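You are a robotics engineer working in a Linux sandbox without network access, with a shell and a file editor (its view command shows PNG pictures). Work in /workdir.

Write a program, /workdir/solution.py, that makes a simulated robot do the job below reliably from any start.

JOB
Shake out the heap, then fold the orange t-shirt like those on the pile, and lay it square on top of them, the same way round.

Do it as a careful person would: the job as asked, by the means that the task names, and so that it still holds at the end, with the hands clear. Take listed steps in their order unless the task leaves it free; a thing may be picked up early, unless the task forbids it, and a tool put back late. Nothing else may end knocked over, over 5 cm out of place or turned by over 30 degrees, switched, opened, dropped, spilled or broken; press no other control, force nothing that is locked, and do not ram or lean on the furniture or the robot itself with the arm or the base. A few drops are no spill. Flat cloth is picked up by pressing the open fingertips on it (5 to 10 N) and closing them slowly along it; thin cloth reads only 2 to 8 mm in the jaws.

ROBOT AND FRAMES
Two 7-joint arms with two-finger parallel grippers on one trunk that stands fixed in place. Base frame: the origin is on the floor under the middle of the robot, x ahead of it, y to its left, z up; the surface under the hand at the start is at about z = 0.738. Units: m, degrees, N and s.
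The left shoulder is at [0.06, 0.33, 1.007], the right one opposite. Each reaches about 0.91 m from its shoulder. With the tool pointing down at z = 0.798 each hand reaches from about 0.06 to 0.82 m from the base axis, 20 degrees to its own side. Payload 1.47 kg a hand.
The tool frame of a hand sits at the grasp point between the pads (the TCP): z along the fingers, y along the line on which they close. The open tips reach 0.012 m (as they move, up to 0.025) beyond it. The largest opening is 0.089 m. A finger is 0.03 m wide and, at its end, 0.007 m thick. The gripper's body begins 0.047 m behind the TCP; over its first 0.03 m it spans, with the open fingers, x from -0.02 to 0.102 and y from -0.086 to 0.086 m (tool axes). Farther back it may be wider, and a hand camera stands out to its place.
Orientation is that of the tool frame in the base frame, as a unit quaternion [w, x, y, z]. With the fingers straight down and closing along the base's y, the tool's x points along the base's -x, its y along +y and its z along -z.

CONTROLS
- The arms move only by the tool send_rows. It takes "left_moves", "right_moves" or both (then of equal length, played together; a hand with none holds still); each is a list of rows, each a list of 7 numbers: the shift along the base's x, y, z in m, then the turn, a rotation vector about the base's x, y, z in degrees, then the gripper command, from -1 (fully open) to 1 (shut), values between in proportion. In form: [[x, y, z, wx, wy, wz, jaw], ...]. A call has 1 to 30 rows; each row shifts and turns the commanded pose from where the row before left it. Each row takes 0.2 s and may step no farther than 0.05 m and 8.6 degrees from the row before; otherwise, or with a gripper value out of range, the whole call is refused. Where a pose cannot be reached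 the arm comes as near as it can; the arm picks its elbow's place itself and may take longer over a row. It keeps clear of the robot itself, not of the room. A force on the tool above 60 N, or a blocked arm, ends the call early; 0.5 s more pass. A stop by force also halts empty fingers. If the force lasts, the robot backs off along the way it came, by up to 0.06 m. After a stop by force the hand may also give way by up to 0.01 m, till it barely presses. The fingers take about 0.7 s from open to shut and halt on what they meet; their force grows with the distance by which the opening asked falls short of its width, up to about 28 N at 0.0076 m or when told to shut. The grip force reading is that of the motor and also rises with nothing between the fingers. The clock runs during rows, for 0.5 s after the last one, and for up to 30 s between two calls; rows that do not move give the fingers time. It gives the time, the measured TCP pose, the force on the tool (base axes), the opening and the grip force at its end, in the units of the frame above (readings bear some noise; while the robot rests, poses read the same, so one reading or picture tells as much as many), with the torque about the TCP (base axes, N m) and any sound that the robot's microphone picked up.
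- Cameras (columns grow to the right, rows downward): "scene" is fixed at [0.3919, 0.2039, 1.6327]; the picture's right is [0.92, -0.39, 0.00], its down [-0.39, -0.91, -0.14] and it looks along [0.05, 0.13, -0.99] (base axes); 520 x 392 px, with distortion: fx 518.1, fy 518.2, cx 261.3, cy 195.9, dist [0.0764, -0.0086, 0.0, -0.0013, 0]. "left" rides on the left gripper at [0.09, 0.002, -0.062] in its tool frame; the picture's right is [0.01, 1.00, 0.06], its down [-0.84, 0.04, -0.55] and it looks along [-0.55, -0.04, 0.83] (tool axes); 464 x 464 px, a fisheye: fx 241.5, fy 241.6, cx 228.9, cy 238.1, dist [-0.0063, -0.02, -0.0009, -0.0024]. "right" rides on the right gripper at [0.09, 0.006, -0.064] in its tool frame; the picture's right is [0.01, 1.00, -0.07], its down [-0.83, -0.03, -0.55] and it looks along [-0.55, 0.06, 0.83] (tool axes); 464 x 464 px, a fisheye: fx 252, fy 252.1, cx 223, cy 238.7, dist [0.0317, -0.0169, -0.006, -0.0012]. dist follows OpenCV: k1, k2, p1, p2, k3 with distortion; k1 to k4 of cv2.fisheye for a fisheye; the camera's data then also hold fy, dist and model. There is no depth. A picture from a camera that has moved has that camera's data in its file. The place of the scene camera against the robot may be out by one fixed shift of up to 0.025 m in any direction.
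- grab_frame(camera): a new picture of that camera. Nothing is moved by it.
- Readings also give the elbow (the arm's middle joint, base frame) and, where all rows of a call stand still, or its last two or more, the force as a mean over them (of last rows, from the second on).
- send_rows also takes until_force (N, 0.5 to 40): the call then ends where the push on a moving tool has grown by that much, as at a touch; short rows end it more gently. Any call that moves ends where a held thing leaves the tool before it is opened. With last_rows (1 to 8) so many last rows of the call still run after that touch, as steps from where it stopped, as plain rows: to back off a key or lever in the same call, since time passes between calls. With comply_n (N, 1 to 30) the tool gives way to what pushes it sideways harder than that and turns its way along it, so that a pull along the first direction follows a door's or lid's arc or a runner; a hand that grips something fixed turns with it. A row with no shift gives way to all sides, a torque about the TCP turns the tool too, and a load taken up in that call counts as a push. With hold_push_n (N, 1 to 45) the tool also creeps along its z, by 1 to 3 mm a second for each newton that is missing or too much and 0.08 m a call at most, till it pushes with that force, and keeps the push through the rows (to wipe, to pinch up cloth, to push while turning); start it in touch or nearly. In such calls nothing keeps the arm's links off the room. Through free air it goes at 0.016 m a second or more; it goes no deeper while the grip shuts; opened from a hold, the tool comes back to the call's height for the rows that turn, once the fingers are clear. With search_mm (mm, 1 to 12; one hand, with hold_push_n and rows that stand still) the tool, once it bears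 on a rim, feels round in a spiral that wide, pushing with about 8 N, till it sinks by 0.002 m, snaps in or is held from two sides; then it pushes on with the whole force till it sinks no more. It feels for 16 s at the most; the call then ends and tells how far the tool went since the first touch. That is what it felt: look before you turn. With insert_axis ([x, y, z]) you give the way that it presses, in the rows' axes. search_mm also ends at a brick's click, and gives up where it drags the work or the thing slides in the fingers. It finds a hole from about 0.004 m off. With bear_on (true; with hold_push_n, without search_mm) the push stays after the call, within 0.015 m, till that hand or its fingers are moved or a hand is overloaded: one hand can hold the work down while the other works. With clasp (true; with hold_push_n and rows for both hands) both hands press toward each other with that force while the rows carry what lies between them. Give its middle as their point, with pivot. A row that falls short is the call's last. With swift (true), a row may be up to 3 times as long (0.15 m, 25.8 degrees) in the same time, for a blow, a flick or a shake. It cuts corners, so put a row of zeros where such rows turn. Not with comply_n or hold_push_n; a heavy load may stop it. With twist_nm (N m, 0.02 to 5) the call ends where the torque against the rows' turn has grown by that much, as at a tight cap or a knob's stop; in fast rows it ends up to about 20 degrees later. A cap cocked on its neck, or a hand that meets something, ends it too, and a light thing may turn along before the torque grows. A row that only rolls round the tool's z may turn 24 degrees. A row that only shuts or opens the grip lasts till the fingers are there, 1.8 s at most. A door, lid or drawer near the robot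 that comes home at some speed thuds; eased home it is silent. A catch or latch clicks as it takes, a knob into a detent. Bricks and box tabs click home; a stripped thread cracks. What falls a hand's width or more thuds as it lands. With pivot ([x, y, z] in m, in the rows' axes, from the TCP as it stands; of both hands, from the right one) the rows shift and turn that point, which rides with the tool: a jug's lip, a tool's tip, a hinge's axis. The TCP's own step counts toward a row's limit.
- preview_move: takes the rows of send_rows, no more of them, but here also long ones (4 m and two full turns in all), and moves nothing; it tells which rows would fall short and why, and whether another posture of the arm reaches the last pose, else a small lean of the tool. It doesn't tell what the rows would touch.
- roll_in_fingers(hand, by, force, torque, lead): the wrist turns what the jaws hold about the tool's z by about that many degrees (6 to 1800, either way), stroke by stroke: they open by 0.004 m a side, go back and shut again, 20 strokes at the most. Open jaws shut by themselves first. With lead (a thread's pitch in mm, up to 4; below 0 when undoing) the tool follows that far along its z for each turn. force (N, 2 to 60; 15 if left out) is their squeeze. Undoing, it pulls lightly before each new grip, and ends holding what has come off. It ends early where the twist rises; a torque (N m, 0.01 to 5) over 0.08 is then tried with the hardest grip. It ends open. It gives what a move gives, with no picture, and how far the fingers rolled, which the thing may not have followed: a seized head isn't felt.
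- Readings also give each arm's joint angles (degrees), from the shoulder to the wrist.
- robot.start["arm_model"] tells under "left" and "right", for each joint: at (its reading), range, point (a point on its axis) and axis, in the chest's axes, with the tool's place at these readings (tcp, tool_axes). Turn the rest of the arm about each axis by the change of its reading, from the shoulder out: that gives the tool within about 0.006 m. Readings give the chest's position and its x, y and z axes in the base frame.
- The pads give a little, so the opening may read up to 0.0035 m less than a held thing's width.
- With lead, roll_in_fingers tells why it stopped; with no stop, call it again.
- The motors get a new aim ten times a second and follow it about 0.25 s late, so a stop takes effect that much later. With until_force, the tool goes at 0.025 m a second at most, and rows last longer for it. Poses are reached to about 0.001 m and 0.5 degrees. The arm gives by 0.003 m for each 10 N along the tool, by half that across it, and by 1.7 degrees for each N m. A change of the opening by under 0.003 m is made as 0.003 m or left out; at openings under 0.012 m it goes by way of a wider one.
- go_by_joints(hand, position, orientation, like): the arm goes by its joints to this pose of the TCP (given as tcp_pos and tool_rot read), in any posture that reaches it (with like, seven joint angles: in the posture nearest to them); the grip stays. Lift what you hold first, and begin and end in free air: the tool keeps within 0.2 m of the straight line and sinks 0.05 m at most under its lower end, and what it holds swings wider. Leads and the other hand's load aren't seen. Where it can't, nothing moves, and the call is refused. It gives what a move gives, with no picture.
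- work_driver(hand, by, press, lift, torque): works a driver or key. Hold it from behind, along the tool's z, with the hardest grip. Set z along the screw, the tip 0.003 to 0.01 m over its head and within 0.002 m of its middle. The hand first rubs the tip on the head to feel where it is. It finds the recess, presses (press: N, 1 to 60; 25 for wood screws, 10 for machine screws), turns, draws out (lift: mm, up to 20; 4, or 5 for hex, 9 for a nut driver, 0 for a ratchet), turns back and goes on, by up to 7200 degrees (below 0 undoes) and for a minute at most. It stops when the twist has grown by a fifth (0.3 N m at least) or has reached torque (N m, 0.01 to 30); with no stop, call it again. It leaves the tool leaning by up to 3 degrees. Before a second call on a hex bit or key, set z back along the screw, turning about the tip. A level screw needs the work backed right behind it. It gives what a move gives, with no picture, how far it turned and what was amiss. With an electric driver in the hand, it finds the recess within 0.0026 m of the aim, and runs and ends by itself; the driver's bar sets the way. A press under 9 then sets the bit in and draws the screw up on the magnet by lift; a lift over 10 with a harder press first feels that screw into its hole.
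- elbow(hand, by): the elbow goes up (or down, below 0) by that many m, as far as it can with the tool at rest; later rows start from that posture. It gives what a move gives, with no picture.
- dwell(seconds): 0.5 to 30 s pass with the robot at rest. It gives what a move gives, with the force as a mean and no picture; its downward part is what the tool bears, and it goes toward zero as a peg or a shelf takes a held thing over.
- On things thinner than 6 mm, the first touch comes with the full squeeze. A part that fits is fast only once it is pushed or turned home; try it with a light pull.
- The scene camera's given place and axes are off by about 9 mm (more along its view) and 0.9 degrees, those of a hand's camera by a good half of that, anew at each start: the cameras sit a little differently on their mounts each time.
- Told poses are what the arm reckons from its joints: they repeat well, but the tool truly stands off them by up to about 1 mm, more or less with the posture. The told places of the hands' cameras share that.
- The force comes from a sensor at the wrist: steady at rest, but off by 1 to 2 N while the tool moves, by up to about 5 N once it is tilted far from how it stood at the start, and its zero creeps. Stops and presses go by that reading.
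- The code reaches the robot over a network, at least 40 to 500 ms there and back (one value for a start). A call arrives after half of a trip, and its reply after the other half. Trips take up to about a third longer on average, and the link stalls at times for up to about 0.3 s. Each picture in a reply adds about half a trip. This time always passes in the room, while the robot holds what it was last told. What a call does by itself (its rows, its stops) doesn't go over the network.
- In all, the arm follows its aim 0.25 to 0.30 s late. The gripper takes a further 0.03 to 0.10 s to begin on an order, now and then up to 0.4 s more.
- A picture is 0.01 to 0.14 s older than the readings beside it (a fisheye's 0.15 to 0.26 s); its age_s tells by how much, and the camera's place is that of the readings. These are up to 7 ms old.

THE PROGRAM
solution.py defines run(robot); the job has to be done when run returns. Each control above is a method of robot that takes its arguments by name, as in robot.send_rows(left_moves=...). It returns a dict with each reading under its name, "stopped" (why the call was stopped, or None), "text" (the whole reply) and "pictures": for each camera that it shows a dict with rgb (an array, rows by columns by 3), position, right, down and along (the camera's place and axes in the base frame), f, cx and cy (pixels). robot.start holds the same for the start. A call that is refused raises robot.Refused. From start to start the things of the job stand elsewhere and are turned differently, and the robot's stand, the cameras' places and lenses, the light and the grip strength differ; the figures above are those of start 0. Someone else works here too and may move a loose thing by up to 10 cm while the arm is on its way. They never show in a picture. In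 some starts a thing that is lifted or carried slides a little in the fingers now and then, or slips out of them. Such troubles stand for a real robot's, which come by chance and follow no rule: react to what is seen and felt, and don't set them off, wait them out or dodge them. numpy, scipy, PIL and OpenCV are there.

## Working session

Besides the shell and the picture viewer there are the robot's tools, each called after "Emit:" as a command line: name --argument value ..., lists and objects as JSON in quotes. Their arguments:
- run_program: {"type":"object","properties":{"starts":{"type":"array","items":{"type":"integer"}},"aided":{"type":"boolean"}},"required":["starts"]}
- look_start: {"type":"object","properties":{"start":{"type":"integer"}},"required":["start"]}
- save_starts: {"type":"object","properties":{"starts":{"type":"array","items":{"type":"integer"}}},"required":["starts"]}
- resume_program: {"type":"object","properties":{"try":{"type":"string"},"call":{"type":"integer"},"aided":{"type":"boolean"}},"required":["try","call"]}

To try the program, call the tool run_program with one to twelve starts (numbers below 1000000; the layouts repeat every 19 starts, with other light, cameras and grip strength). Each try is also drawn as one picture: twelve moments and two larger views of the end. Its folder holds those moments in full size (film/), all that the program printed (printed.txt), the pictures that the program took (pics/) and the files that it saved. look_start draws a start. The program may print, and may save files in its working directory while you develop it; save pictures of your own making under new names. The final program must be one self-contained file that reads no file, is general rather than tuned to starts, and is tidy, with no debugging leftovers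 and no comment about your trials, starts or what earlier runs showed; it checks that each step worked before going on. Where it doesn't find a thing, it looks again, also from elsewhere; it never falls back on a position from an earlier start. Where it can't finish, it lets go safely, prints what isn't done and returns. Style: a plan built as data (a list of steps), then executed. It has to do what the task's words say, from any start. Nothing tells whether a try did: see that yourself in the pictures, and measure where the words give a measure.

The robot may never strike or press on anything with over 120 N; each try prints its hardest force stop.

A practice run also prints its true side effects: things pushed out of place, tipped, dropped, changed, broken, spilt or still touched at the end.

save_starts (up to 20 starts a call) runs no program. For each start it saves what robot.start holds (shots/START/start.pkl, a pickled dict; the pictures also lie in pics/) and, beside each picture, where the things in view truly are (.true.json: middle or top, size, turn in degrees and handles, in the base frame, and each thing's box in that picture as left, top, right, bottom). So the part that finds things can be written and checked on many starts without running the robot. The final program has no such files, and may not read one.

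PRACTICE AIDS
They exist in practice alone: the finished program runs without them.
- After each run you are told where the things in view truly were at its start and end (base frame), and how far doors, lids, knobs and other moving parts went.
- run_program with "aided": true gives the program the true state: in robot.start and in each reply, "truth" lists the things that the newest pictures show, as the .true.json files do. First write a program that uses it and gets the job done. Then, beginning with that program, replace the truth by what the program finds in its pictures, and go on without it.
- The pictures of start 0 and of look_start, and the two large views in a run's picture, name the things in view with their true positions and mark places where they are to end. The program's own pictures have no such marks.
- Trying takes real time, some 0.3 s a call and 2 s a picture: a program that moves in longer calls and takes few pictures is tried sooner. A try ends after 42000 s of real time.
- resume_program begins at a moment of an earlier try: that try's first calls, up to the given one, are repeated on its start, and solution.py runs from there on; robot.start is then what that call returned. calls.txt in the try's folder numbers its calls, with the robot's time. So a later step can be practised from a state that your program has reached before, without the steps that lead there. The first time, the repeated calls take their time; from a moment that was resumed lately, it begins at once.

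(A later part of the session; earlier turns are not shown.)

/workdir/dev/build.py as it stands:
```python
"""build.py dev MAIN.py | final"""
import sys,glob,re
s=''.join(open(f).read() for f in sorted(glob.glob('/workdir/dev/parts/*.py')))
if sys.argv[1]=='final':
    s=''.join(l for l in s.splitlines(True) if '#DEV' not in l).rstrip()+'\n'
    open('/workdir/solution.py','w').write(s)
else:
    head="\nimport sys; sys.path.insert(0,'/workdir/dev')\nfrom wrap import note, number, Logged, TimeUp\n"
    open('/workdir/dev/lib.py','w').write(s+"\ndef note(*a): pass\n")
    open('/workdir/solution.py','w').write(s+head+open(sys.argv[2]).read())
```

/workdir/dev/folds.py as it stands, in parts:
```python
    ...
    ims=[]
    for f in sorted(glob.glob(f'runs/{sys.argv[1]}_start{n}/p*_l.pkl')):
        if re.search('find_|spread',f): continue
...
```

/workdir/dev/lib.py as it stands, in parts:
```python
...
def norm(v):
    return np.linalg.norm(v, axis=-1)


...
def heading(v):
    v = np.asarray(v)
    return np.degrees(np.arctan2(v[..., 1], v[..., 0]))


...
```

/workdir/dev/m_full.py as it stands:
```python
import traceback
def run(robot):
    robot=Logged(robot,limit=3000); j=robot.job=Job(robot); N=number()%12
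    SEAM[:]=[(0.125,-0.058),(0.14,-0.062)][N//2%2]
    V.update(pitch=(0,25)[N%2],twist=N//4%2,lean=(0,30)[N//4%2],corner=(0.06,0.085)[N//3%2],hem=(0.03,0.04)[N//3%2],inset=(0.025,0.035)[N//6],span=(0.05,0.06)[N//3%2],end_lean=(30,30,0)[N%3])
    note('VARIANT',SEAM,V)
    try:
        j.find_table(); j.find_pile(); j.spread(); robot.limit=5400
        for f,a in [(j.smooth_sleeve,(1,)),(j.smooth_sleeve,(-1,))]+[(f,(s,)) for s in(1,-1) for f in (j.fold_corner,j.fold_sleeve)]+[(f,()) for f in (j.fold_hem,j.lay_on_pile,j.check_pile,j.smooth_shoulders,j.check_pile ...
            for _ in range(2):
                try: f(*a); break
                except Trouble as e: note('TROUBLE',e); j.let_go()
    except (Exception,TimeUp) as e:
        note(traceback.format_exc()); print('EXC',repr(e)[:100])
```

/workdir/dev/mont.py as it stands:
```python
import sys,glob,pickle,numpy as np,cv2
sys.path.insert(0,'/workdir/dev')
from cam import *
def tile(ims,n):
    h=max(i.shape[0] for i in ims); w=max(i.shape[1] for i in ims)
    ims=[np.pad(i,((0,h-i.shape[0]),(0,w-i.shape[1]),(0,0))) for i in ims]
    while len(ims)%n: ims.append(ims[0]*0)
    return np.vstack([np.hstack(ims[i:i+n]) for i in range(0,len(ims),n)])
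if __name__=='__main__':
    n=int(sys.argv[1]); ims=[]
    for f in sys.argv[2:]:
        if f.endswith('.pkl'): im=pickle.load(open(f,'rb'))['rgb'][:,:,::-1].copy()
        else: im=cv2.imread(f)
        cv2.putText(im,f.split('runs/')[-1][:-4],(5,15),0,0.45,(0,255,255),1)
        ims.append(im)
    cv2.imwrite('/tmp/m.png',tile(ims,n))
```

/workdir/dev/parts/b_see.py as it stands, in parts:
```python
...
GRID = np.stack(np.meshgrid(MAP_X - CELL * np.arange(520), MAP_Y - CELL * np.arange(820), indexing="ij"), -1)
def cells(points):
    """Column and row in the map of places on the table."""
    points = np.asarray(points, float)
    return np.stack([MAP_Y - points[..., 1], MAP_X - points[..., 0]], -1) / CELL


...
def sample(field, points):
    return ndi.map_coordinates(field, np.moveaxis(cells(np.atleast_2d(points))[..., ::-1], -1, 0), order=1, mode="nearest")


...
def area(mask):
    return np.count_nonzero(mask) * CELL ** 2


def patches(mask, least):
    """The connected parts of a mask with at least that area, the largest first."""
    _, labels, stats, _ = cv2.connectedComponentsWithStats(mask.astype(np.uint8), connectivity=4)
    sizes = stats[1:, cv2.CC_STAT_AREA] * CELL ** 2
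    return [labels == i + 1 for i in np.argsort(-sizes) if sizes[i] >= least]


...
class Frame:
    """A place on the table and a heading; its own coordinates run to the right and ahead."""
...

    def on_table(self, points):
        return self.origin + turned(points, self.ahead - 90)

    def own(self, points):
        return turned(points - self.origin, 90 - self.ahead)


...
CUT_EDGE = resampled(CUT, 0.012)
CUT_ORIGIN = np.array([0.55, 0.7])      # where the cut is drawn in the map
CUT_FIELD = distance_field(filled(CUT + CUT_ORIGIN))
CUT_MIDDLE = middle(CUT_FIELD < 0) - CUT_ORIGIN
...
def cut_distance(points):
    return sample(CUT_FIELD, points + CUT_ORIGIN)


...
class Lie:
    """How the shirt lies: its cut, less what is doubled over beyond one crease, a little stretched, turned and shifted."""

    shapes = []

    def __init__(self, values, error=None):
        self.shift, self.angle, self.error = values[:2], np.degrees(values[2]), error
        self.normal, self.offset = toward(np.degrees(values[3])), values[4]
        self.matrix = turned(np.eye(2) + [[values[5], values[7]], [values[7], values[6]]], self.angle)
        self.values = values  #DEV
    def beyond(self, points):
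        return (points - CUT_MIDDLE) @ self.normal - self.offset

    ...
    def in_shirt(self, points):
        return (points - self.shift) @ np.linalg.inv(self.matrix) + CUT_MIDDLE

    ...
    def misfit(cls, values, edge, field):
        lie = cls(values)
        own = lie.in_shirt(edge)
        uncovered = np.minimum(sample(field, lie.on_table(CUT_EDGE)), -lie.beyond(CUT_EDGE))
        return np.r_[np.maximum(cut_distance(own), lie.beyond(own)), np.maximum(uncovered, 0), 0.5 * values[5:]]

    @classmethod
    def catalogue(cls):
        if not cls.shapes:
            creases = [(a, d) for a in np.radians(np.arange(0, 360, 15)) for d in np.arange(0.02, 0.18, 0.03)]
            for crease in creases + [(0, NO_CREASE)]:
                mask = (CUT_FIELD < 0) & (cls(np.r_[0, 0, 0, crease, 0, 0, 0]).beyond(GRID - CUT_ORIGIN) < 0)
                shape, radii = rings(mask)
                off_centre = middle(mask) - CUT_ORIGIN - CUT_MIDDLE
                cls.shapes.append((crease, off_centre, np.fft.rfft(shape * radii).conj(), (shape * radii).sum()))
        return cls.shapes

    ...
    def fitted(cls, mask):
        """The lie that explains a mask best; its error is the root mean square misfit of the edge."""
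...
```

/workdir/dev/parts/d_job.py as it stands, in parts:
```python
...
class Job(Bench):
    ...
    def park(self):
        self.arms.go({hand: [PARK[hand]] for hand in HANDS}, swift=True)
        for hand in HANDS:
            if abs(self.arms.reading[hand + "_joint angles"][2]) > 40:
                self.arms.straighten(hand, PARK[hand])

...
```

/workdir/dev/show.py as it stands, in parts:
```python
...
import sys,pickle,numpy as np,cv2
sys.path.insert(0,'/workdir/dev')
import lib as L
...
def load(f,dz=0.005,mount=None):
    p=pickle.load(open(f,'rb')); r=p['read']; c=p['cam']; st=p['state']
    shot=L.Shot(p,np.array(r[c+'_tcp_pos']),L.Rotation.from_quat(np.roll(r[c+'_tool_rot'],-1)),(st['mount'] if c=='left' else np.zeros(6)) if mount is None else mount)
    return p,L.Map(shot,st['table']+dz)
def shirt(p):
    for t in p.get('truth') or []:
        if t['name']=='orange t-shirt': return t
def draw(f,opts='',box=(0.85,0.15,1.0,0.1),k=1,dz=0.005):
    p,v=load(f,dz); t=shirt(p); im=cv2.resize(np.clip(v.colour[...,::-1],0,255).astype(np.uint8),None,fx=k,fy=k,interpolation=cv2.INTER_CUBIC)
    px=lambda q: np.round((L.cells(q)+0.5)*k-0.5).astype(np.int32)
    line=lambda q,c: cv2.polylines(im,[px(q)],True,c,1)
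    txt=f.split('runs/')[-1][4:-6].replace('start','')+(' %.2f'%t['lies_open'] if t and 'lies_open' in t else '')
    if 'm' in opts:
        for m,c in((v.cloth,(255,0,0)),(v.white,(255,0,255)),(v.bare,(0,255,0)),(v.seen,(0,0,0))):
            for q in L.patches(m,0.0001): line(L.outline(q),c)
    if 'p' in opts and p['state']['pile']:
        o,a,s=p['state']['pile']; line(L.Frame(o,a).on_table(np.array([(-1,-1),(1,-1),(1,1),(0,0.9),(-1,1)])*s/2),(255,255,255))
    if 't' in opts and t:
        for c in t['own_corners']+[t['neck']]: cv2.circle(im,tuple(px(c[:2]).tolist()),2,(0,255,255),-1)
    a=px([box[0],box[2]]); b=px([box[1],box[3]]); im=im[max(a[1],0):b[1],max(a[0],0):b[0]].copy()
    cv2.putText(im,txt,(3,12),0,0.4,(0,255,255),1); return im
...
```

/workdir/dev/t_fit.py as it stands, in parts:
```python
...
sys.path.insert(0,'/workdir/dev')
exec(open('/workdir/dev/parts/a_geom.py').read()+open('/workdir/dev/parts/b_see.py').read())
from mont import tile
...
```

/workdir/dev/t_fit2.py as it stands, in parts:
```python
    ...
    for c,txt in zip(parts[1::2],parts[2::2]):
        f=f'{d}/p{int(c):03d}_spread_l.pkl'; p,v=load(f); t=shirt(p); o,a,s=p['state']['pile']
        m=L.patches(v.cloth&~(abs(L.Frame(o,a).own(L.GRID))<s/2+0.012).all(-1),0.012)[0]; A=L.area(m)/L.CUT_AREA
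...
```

View /tmp/m.png

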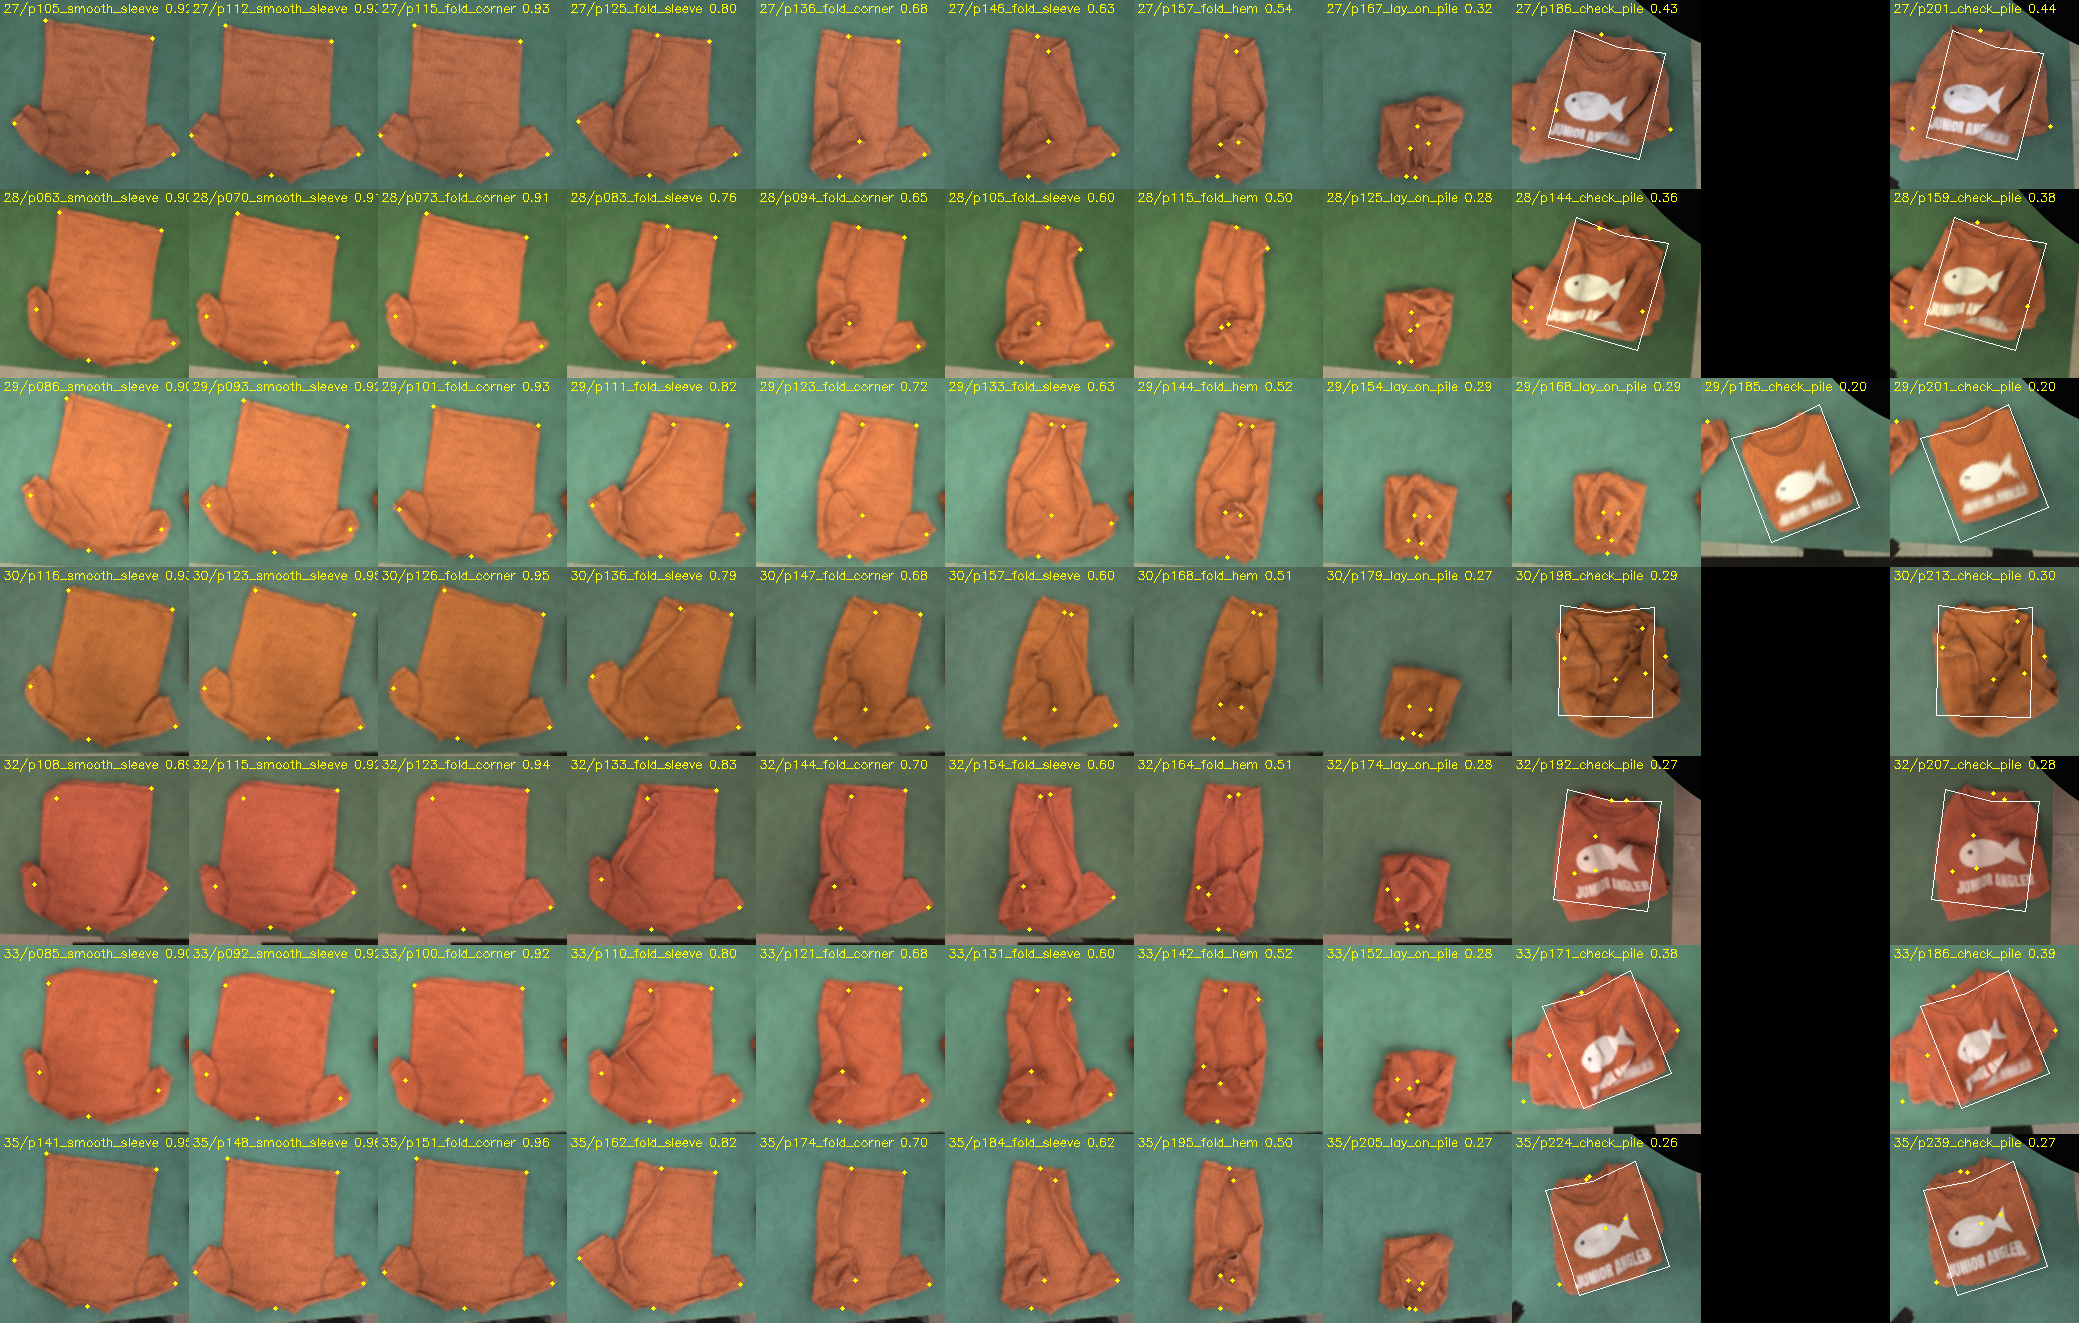

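```bash
cd /workdir && grep -E 'TRUTH look' runs/010_start26/log.txt | sed -n 4,13p | cut -c14-200; grep -h -E '^packet|^strip' runs/010_start*/log.txt; d=runs/010_start26; python dev/show.py 3 "opts='t',box=(0.68,0.22,0.92,0.22),k=1.8" $d/p063*l.pkl $d/p076*l.pkl $d/p093*l.pkl $d/p106*l.pkl $d/p127*l.pkl runs/010_start25/p056*l.pkl
```

```text
 open 0.41 own [[0.493, 0.476, 0.753], [0.287, 0.285, 0.766], [0.293, 0.263, 0.761], [0.293, 0.75, 0.757]] neck [0.375, 0.508, 0.768] top 0.783
 open 0.36 own [[0.394, 0.31, 0.759], [0.408, 0.516, 0.743], [0.506, 0.783, 0.743], [0.471, 0.512, 0.743]] neck [0.507, 0.739, 0.755] top 0.784
 open 0.53 own [[0.286, 0.251, 0.755], [0.5, 0.452, 0.749], [0.347, 0.761, 0.747], [0.524, 0.495, 0.753]] neck [0.366, 0.704, 0.754] top 0.779
 open 0.35 own [[0.374, 0.742, 0.744], [0.449, 0.747, 0.748], [0.464, 0.532, 0.743], [0.409, 0.464, 0.743]] neck [0.422, 0.344, 0.744] top 0.796
 open 0.42 own [[0.391, 0.309, 0.744], [0.434, 0.509, 0.744], [0.512, 0.78, 0.748], [0.437, 0.569, 0.743]] neck [0.444, 0.749, 0.76] top 0.786
 open 0.42 own [[0.286, 0.268, 0.75], [0.462, 0.484, 0.748], [0.283, 0.79, 0.765], [0.463, 0.55, 0.755]] neck [0.266, 0.706, 0.75] top 0.77
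 open 0.39 own [[0.471, 0.764, 0.753], [0.441, 0.689, 0.777], [0.498, 0.359, 0.751], [0.505, 0.62, 0.743]] neck [0.477, 0.39, 0.744] top 0.799
 open 0.49 own [[0.288, 0.761, 0.76], [0.45, 0.572, 0.758], [0.359, 0.339, 0.756], [0.525, 0.529, 0.752]] neck [0.375, 0.318, 0.744] top 0.777
 open 0.41 own [[0.414, 0.786, 0.748], [0.362, 0.596, 0.743], [0.434, 0.402, 0.753], [0.498, 0.604, 0.743]] neck [0.451, 0.394, 0.744] top 0.786
 open 0.49 own [[0.282, 0.758, 0.754], [0.488, 0.533, 0.751], [0.3, 0.347, 0.785], [0.501, 0.539, 0.758]] neck [0.355, 0.323, 0.744] top 0.785
strip [0.4714 0.4462] 177.7105 [0.2044 0.4111] [ 0.0207 -0.4073]
packet [0.3812 0.4419] 173.7105 [0.2179 0.2334]
strip [0.4701 0.4365] 172.361 [0.1945 0.3934] [ 0.0249 -0.3909]
packet [0.3824 0.4478] 171.361 [0.1941 0.2178]
strip [0.484  0.4257] 171.7421 [0.1944 0.4038] [ 0.0055 -0.3906]
packet [0.396  0.4402] 169.7421 [0.1976 0.2259]
packet [0.4058 0.4395] 169.7421 [0.1978 0.2229]
strip [0.4455 0.4908] 166.5956 [0.1883 0.4033] [ 0.0071 -0.4019]
packet [0.3494 0.5128] 166.5956 [0.1871 0.2053]
strip [0.4331 0.4136] 174.224 [0.188  0.4153] [ 0.0009 -0.409 ]
packet [0.3341 0.4254] 172.224 [0.1894 0.2162]
strip [0.4478 0.4351] 174.7962 [0.2061 0.4075] [ 0.0153 -0.3975]
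packet [0.3517 0.4442] 170.7962 [0.2082 0.2147]
strip [0.4931 0.4257] 177.1221 [0.1881 0.4098] [ 0.0198 -0.4094]
packet [0.394  0.4289] 178.1221 [0.1914 0.2122]
```

View /tmp/m.png

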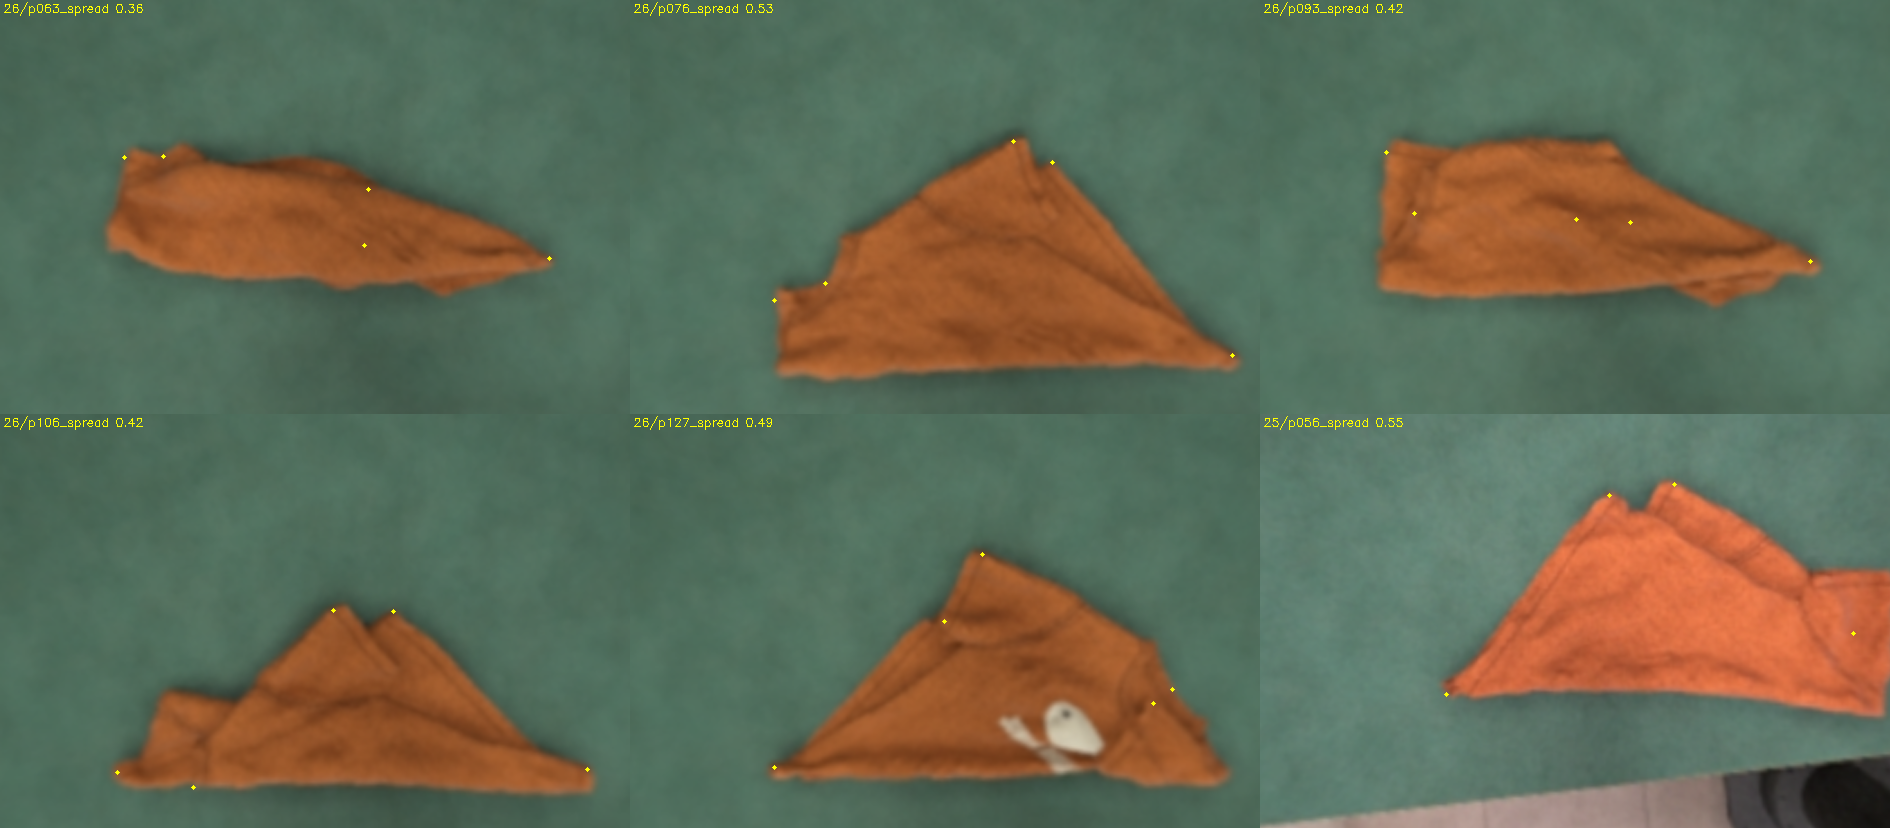

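```bash
cd /workdir && cp dev/parts/d_job.py dev/d_job_010.py && cp dev/parts/b_see.py dev/b_see_010.py && python - <<'E'
import re
f='dev/parts/b_see.py'; s=open(f).read()
s=s.replace('''    """How the shirt lies: its cut, less what is doubled over beyond one crease, a little stretched, turned and shifted."""''','''    """How the shirt lies: its cut, doubled over along one crease, a little stretched, turned and shifted."""''')
s=s.replace('''    def on_table(self, points):
        return (np.asarray(points, float) - CUT_MIDDLE) @ self.matrix + self.shift
''','''    def mirrored(self, points):
        return points - 2 * self.beyond(points)[..., None] * self.normal

    def distance(self, points):
        """Distance to the doubled cut's edge, below zero inside it."""
        return np.maximum(np.minimum(cut_distance(points), cut_distance(self.mirrored(points))), self.beyond(points))

    def on_table(self, points):
        points = np.where(self.beyond(points)[..., None] > 0, self.mirrored(points), points)
        return (points - CUT_MIDDLE) @ self.matrix + self.shift
''')
s=s.replace('''        own = lie.in_shirt(edge)
        uncovered = np.minimum(sample(field, lie.on_table(CUT_EDGE)), -lie.beyond(CUT_EDGE))
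        return np.r_[np.maximum(cut_distance(own), lie.beyond(own)), np.maximum(uncovered, 0), 0.5 * values[5:]]
''','''        uncovered = np.maximum(sample(field, lie.on_table(CUT_EDGE)), 0)
        return np.r_[lie.distance(lie.in_shirt(edge)), uncovered, 0.5 * values[5:]]
''')
s=s.replace('''for d in np.arange(0.02, 0.18, 0.03)]''','''for d in (0.01, 0.03, 0.05, 0.08, 0.11, 0.14, 0.17)]''')
s=s.replace('''                mask = (CUT_FIELD < 0) & (cls(np.r_[0, 0, 0, crease, 0, 0, 0]).beyond(GRID - CUT_ORIGIN) < 0)
''','''                mask = cls(np.r_[0, 0, 0, crease, 0, 0, 0]).distance(GRID - CUT_ORIGIN) < 0
''')
open(f,'w').write(s)
E
python dev/build.py dev dev/m_full.py
cat > dev/t_fit3.py <<'E'
import sys,glob,re,numpy as np,cv2,time
sys.path.insert(0,'/workdir/dev')
from show import *
ims=[];k=0.55
for d in sorted(sum([glob.glob(f'runs/{r}_start*') for r in sys.argv[1:]],[])):
    log=open(d+'/log.txt').read()
    for c in re.findall(r'shake_open/park[^\n]*\n(?:[^\n]*look/shoot real \d+ t=[^\n]*\n)\[(\d+)\] spread/look/shoot real \d+\n',log):
        p,v=load(f'{d}/p{int(c):03d}_spread_l.pkl'); o,a,s=p['state']['pile']
        m=L.patches(v.cloth&~(np.abs(L.Frame(o,a).own(L.GRID))<s/2+0.012).all(-1),0.01)[0]
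        t=time.time(); lie=L.Lie.fitted(m); t=time.time()-t
        pred=lie.on_table(np.array([(0.152,-0.402),(-0.152,-0.402),(-0.245,-0.102),(0.245,-0.102),(0,0)]))
        T=np.array(shirt(p)['own_corners']+[shirt(p)['neck']])[:,:2]
        e=min((L.norm(pred[q]-T) for q in ([0,1,2,3,4],[1,0,3,2,4])),key=sum)
        w=L.GRID[v.white&m]; deep=(lie.beyond(lie.in_shirt(w))<-0.035).sum() if len(w) else 0
        im=draw(f'{d}/p{int(c):03d}_spread_l.pkl','t',(1.1,0.06,1.3,-0.3),k)
        px=lambda q: np.round((L.cells(q)+0.5)*k-0.5).astype(np.int32)
        cv2.polylines(im,[px(lie.on_table(L.CUT_EDGE))],True,(255,255,255),1)
        a_=px([0.78,0.9]); b_=px([0.22,0.2]); im=im[a_[1]:b_[1],a_[0]:b_[0]].copy()
        cv2.putText(im,f"{d.split('start')[1]}/{c} a{L.area(m)/L.CUT_AREA:.2f} e{lie.error*1e3:.1f} d{e.max()*100:.0f} w{len(w)}/{deep}",(1,10),0,0.33,(0,255,255),1)
        ims.append((lie.error,im))
ims=[i for _,i in sorted(ims,key=lambda x:x[0])]
print(len(ims),t); cv2.imwrite('/tmp/m.png',tile(ims,10))
E
time python dev/t_fit3.py 009 010
```

```text
111 0.2800633907318115
real	1m9.607s
user	1m7.324s
sys	0m0.922s
```

View /tmp/m.png

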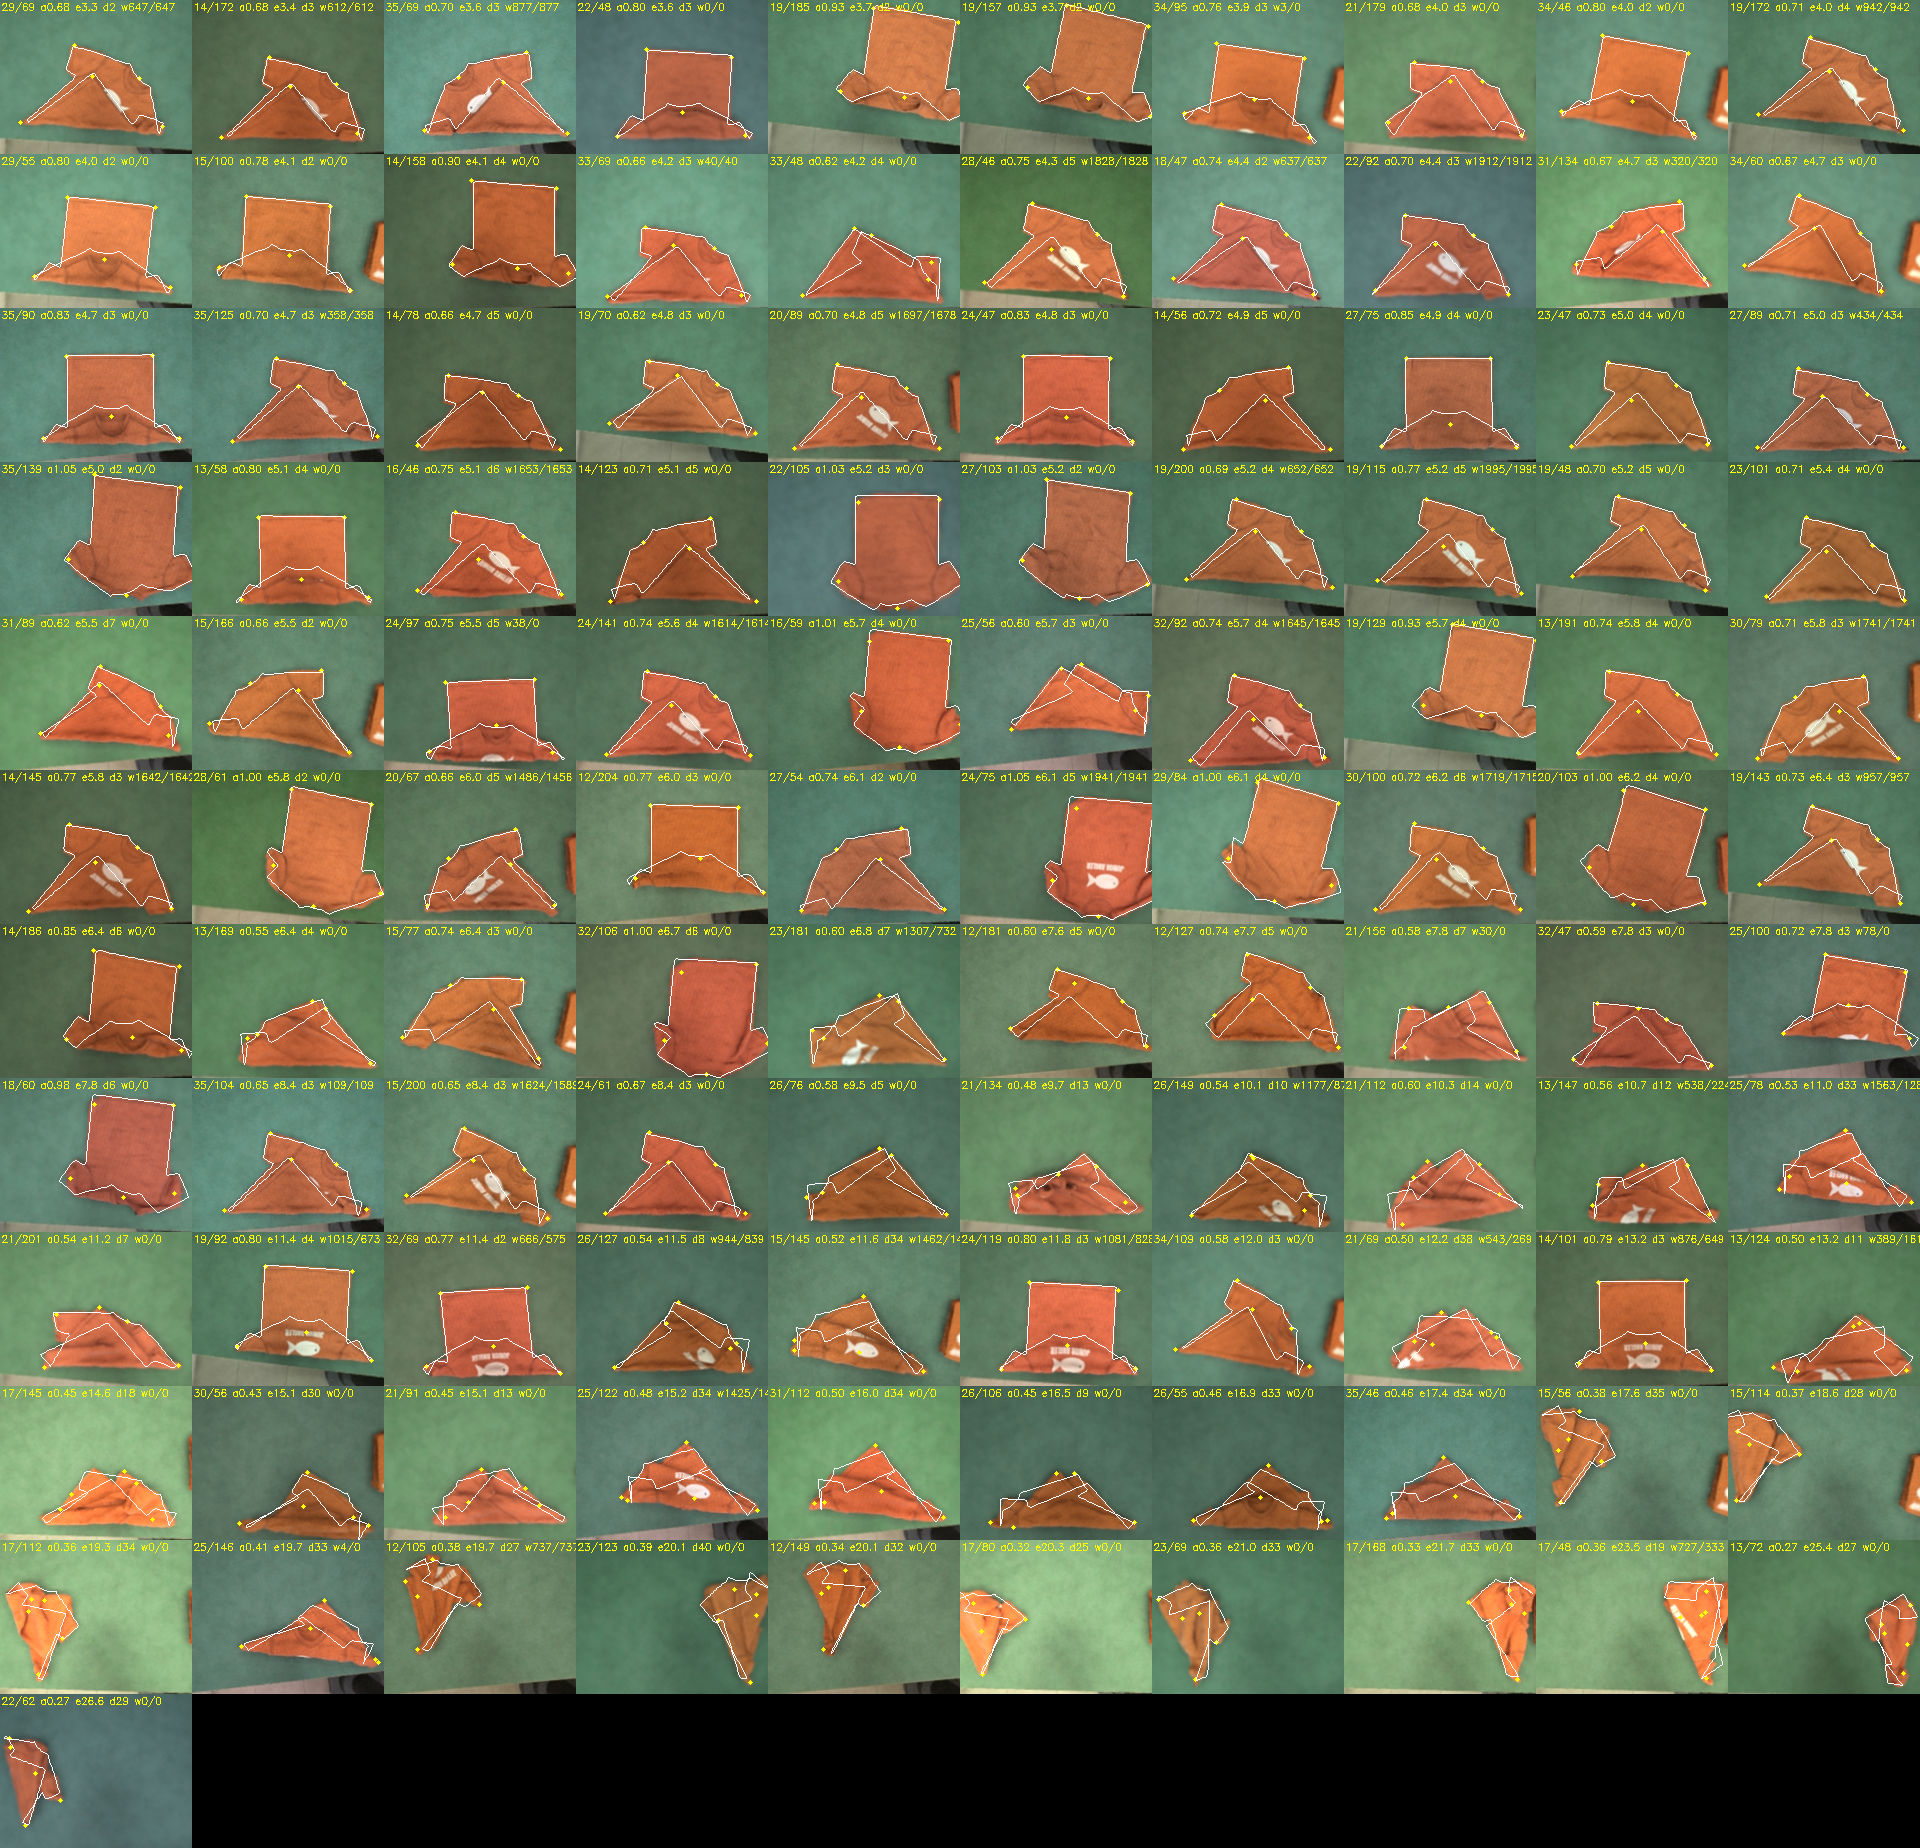

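```bash
cd /workdir && cat > dev/t_frame2.py <<'E'
import sys,glob,re,numpy as np,cv2,time
sys.path.insert(0,'/workdir/dev')
from show import *
ims=[];k=1.3
fs=[]
for d in sorted(sum([glob.glob(f'runs/{r}_start*') for r in sys.argv[1:]],[])):
    g=[f for f in sorted(glob.glob(d+'/p*_l.pkl')) if re.search('smooth_sleeve|fold_',f)]
    if g: fs+=[g[0]]+([[f for f in g if 'fold_' in f][0]] if 'smooth' in g[0] else [])
for f in fs:
    p,v=load(f); o,a,s=p['state']['pile']
    m=L.patches(v.cloth&~(np.abs(L.Frame(o,a).own(L.GRID))<s/2+0.012).all(-1),0.01)[0]
    lie=L.Lie.fitted(m); neck,hem=lie.on_table(np.array([(0,0),(0,-0.4)])); F=L.Frame(neck,L.heading(neck-hem))
    q=F.own(L.GRID[m]); T=F.own(np.array(shirt(p)['own_corners']+[shirt(p)['neck']])[:,:2])
    mid=lambda a,b:q[(q[:,1]>a)&(q[:,1]<b),0].mean()
    print(f[5:24],'neck',np.round(T[4]*1e3),'hem',round(T[:2,0].mean()*1e3),'mids',np.round(1e3*np.array([mid(-0.012,1),mid(-0.03,1),mid(-0.06,-0.03),mid(-0.3,-0.24),mid(-0.37,-0.3)])))
    im=draw(f,'t',(1.1,0.06,1.3,-0.3),k); px=lambda q: np.round((L.cells(q)+0.5)*k-0.5).astype(np.int32)
    cv2.polylines(im,[px(F.on_table([(0,0.03),(0,-0.43)])),px(F.on_table([(-0.1,0),(0.1,0)]))],False,(255,255,255),1)
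    a_=px(neck+[0.45,0.28]); b_=a_+[364,330]; ims.append(im[a_[1]:b_[1],a_[0]:b_[0]].copy())
cv2.imwrite('/tmp/m.png',tile(ims,6))
E
python dev/t_frame2.py 009 010
```

```text
009_start16/p062_fo neck [ 3. -8.] hem 5 mids [-15. -13. -11.  -3.   1.]
009_start18/p063_fo neck [ 6. 20.] hem -4 mids [-17. -12.  10.   3.   3.]
009_start20/p106_fo neck [ 7. 21.] hem 4 mids [ -9.  -9. -12.  -0.  -1.]
009_start22/p108_fo neck [-3. 11.] hem -7 mids [ 3.  1. -3. -0. -1.]
010_start27/p105_sm neck [8. 5.] hem 1 mids [-17. -23. -26.  -1.  -1.]
010_start27/p115_fo neck [ 1. 11.] hem 0 mids [-14. -19. -18.  -1.  -2.]
010_start28/p063_sm neck [ 5. -6.] hem 0 mids [-17. -20. -21.   0.   0.]
010_start28/p073_fo neck [ 4. 16.] hem -7 mids [-14. -14. -17.   0.  -1.]
010_start29/p086_sm neck [-11.  -2.] hem 3 mids [-20. -15. -10.   0.   0.]
010_start29/p101_fo neck [-2. 11.] hem 3 mids [-12. -13. -16.   1.  -0.]
010_start30/p116_sm neck [-3. -2.] hem 6 mids [ 0.  5.  6. -2. -1.]
010_start30/p126_fo neck [-2. -3.] hem -4 mids [ 5. 11. 14. -1. -0.]
010_start32/p108_sm neck [-8. -1.] hem -14 mids [ 4.  5. 10.  0.  2.]
010_start32/p123_fo neck [-2. -6.] hem -22 mids [ 2. -0. -4. -2. -0.]
010_start33/p085_sm neck [  0. -10.] hem 0 mids [ -8.  -8. -10.  -0.   1.]
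010_start33/p100_fo neck [  7. -13.] hem 1 mids [-19. -17. -20.   0.   1.]
010_start35/p141_sm neck [ 5. 11.] hem -3 mids [ -6. -11. -17.  -1.  -2.]
010_start35/p151_fo neck [ 0. 16.] hem -4 mids [ -4.  -7. -14.  -1.  -2.]
```

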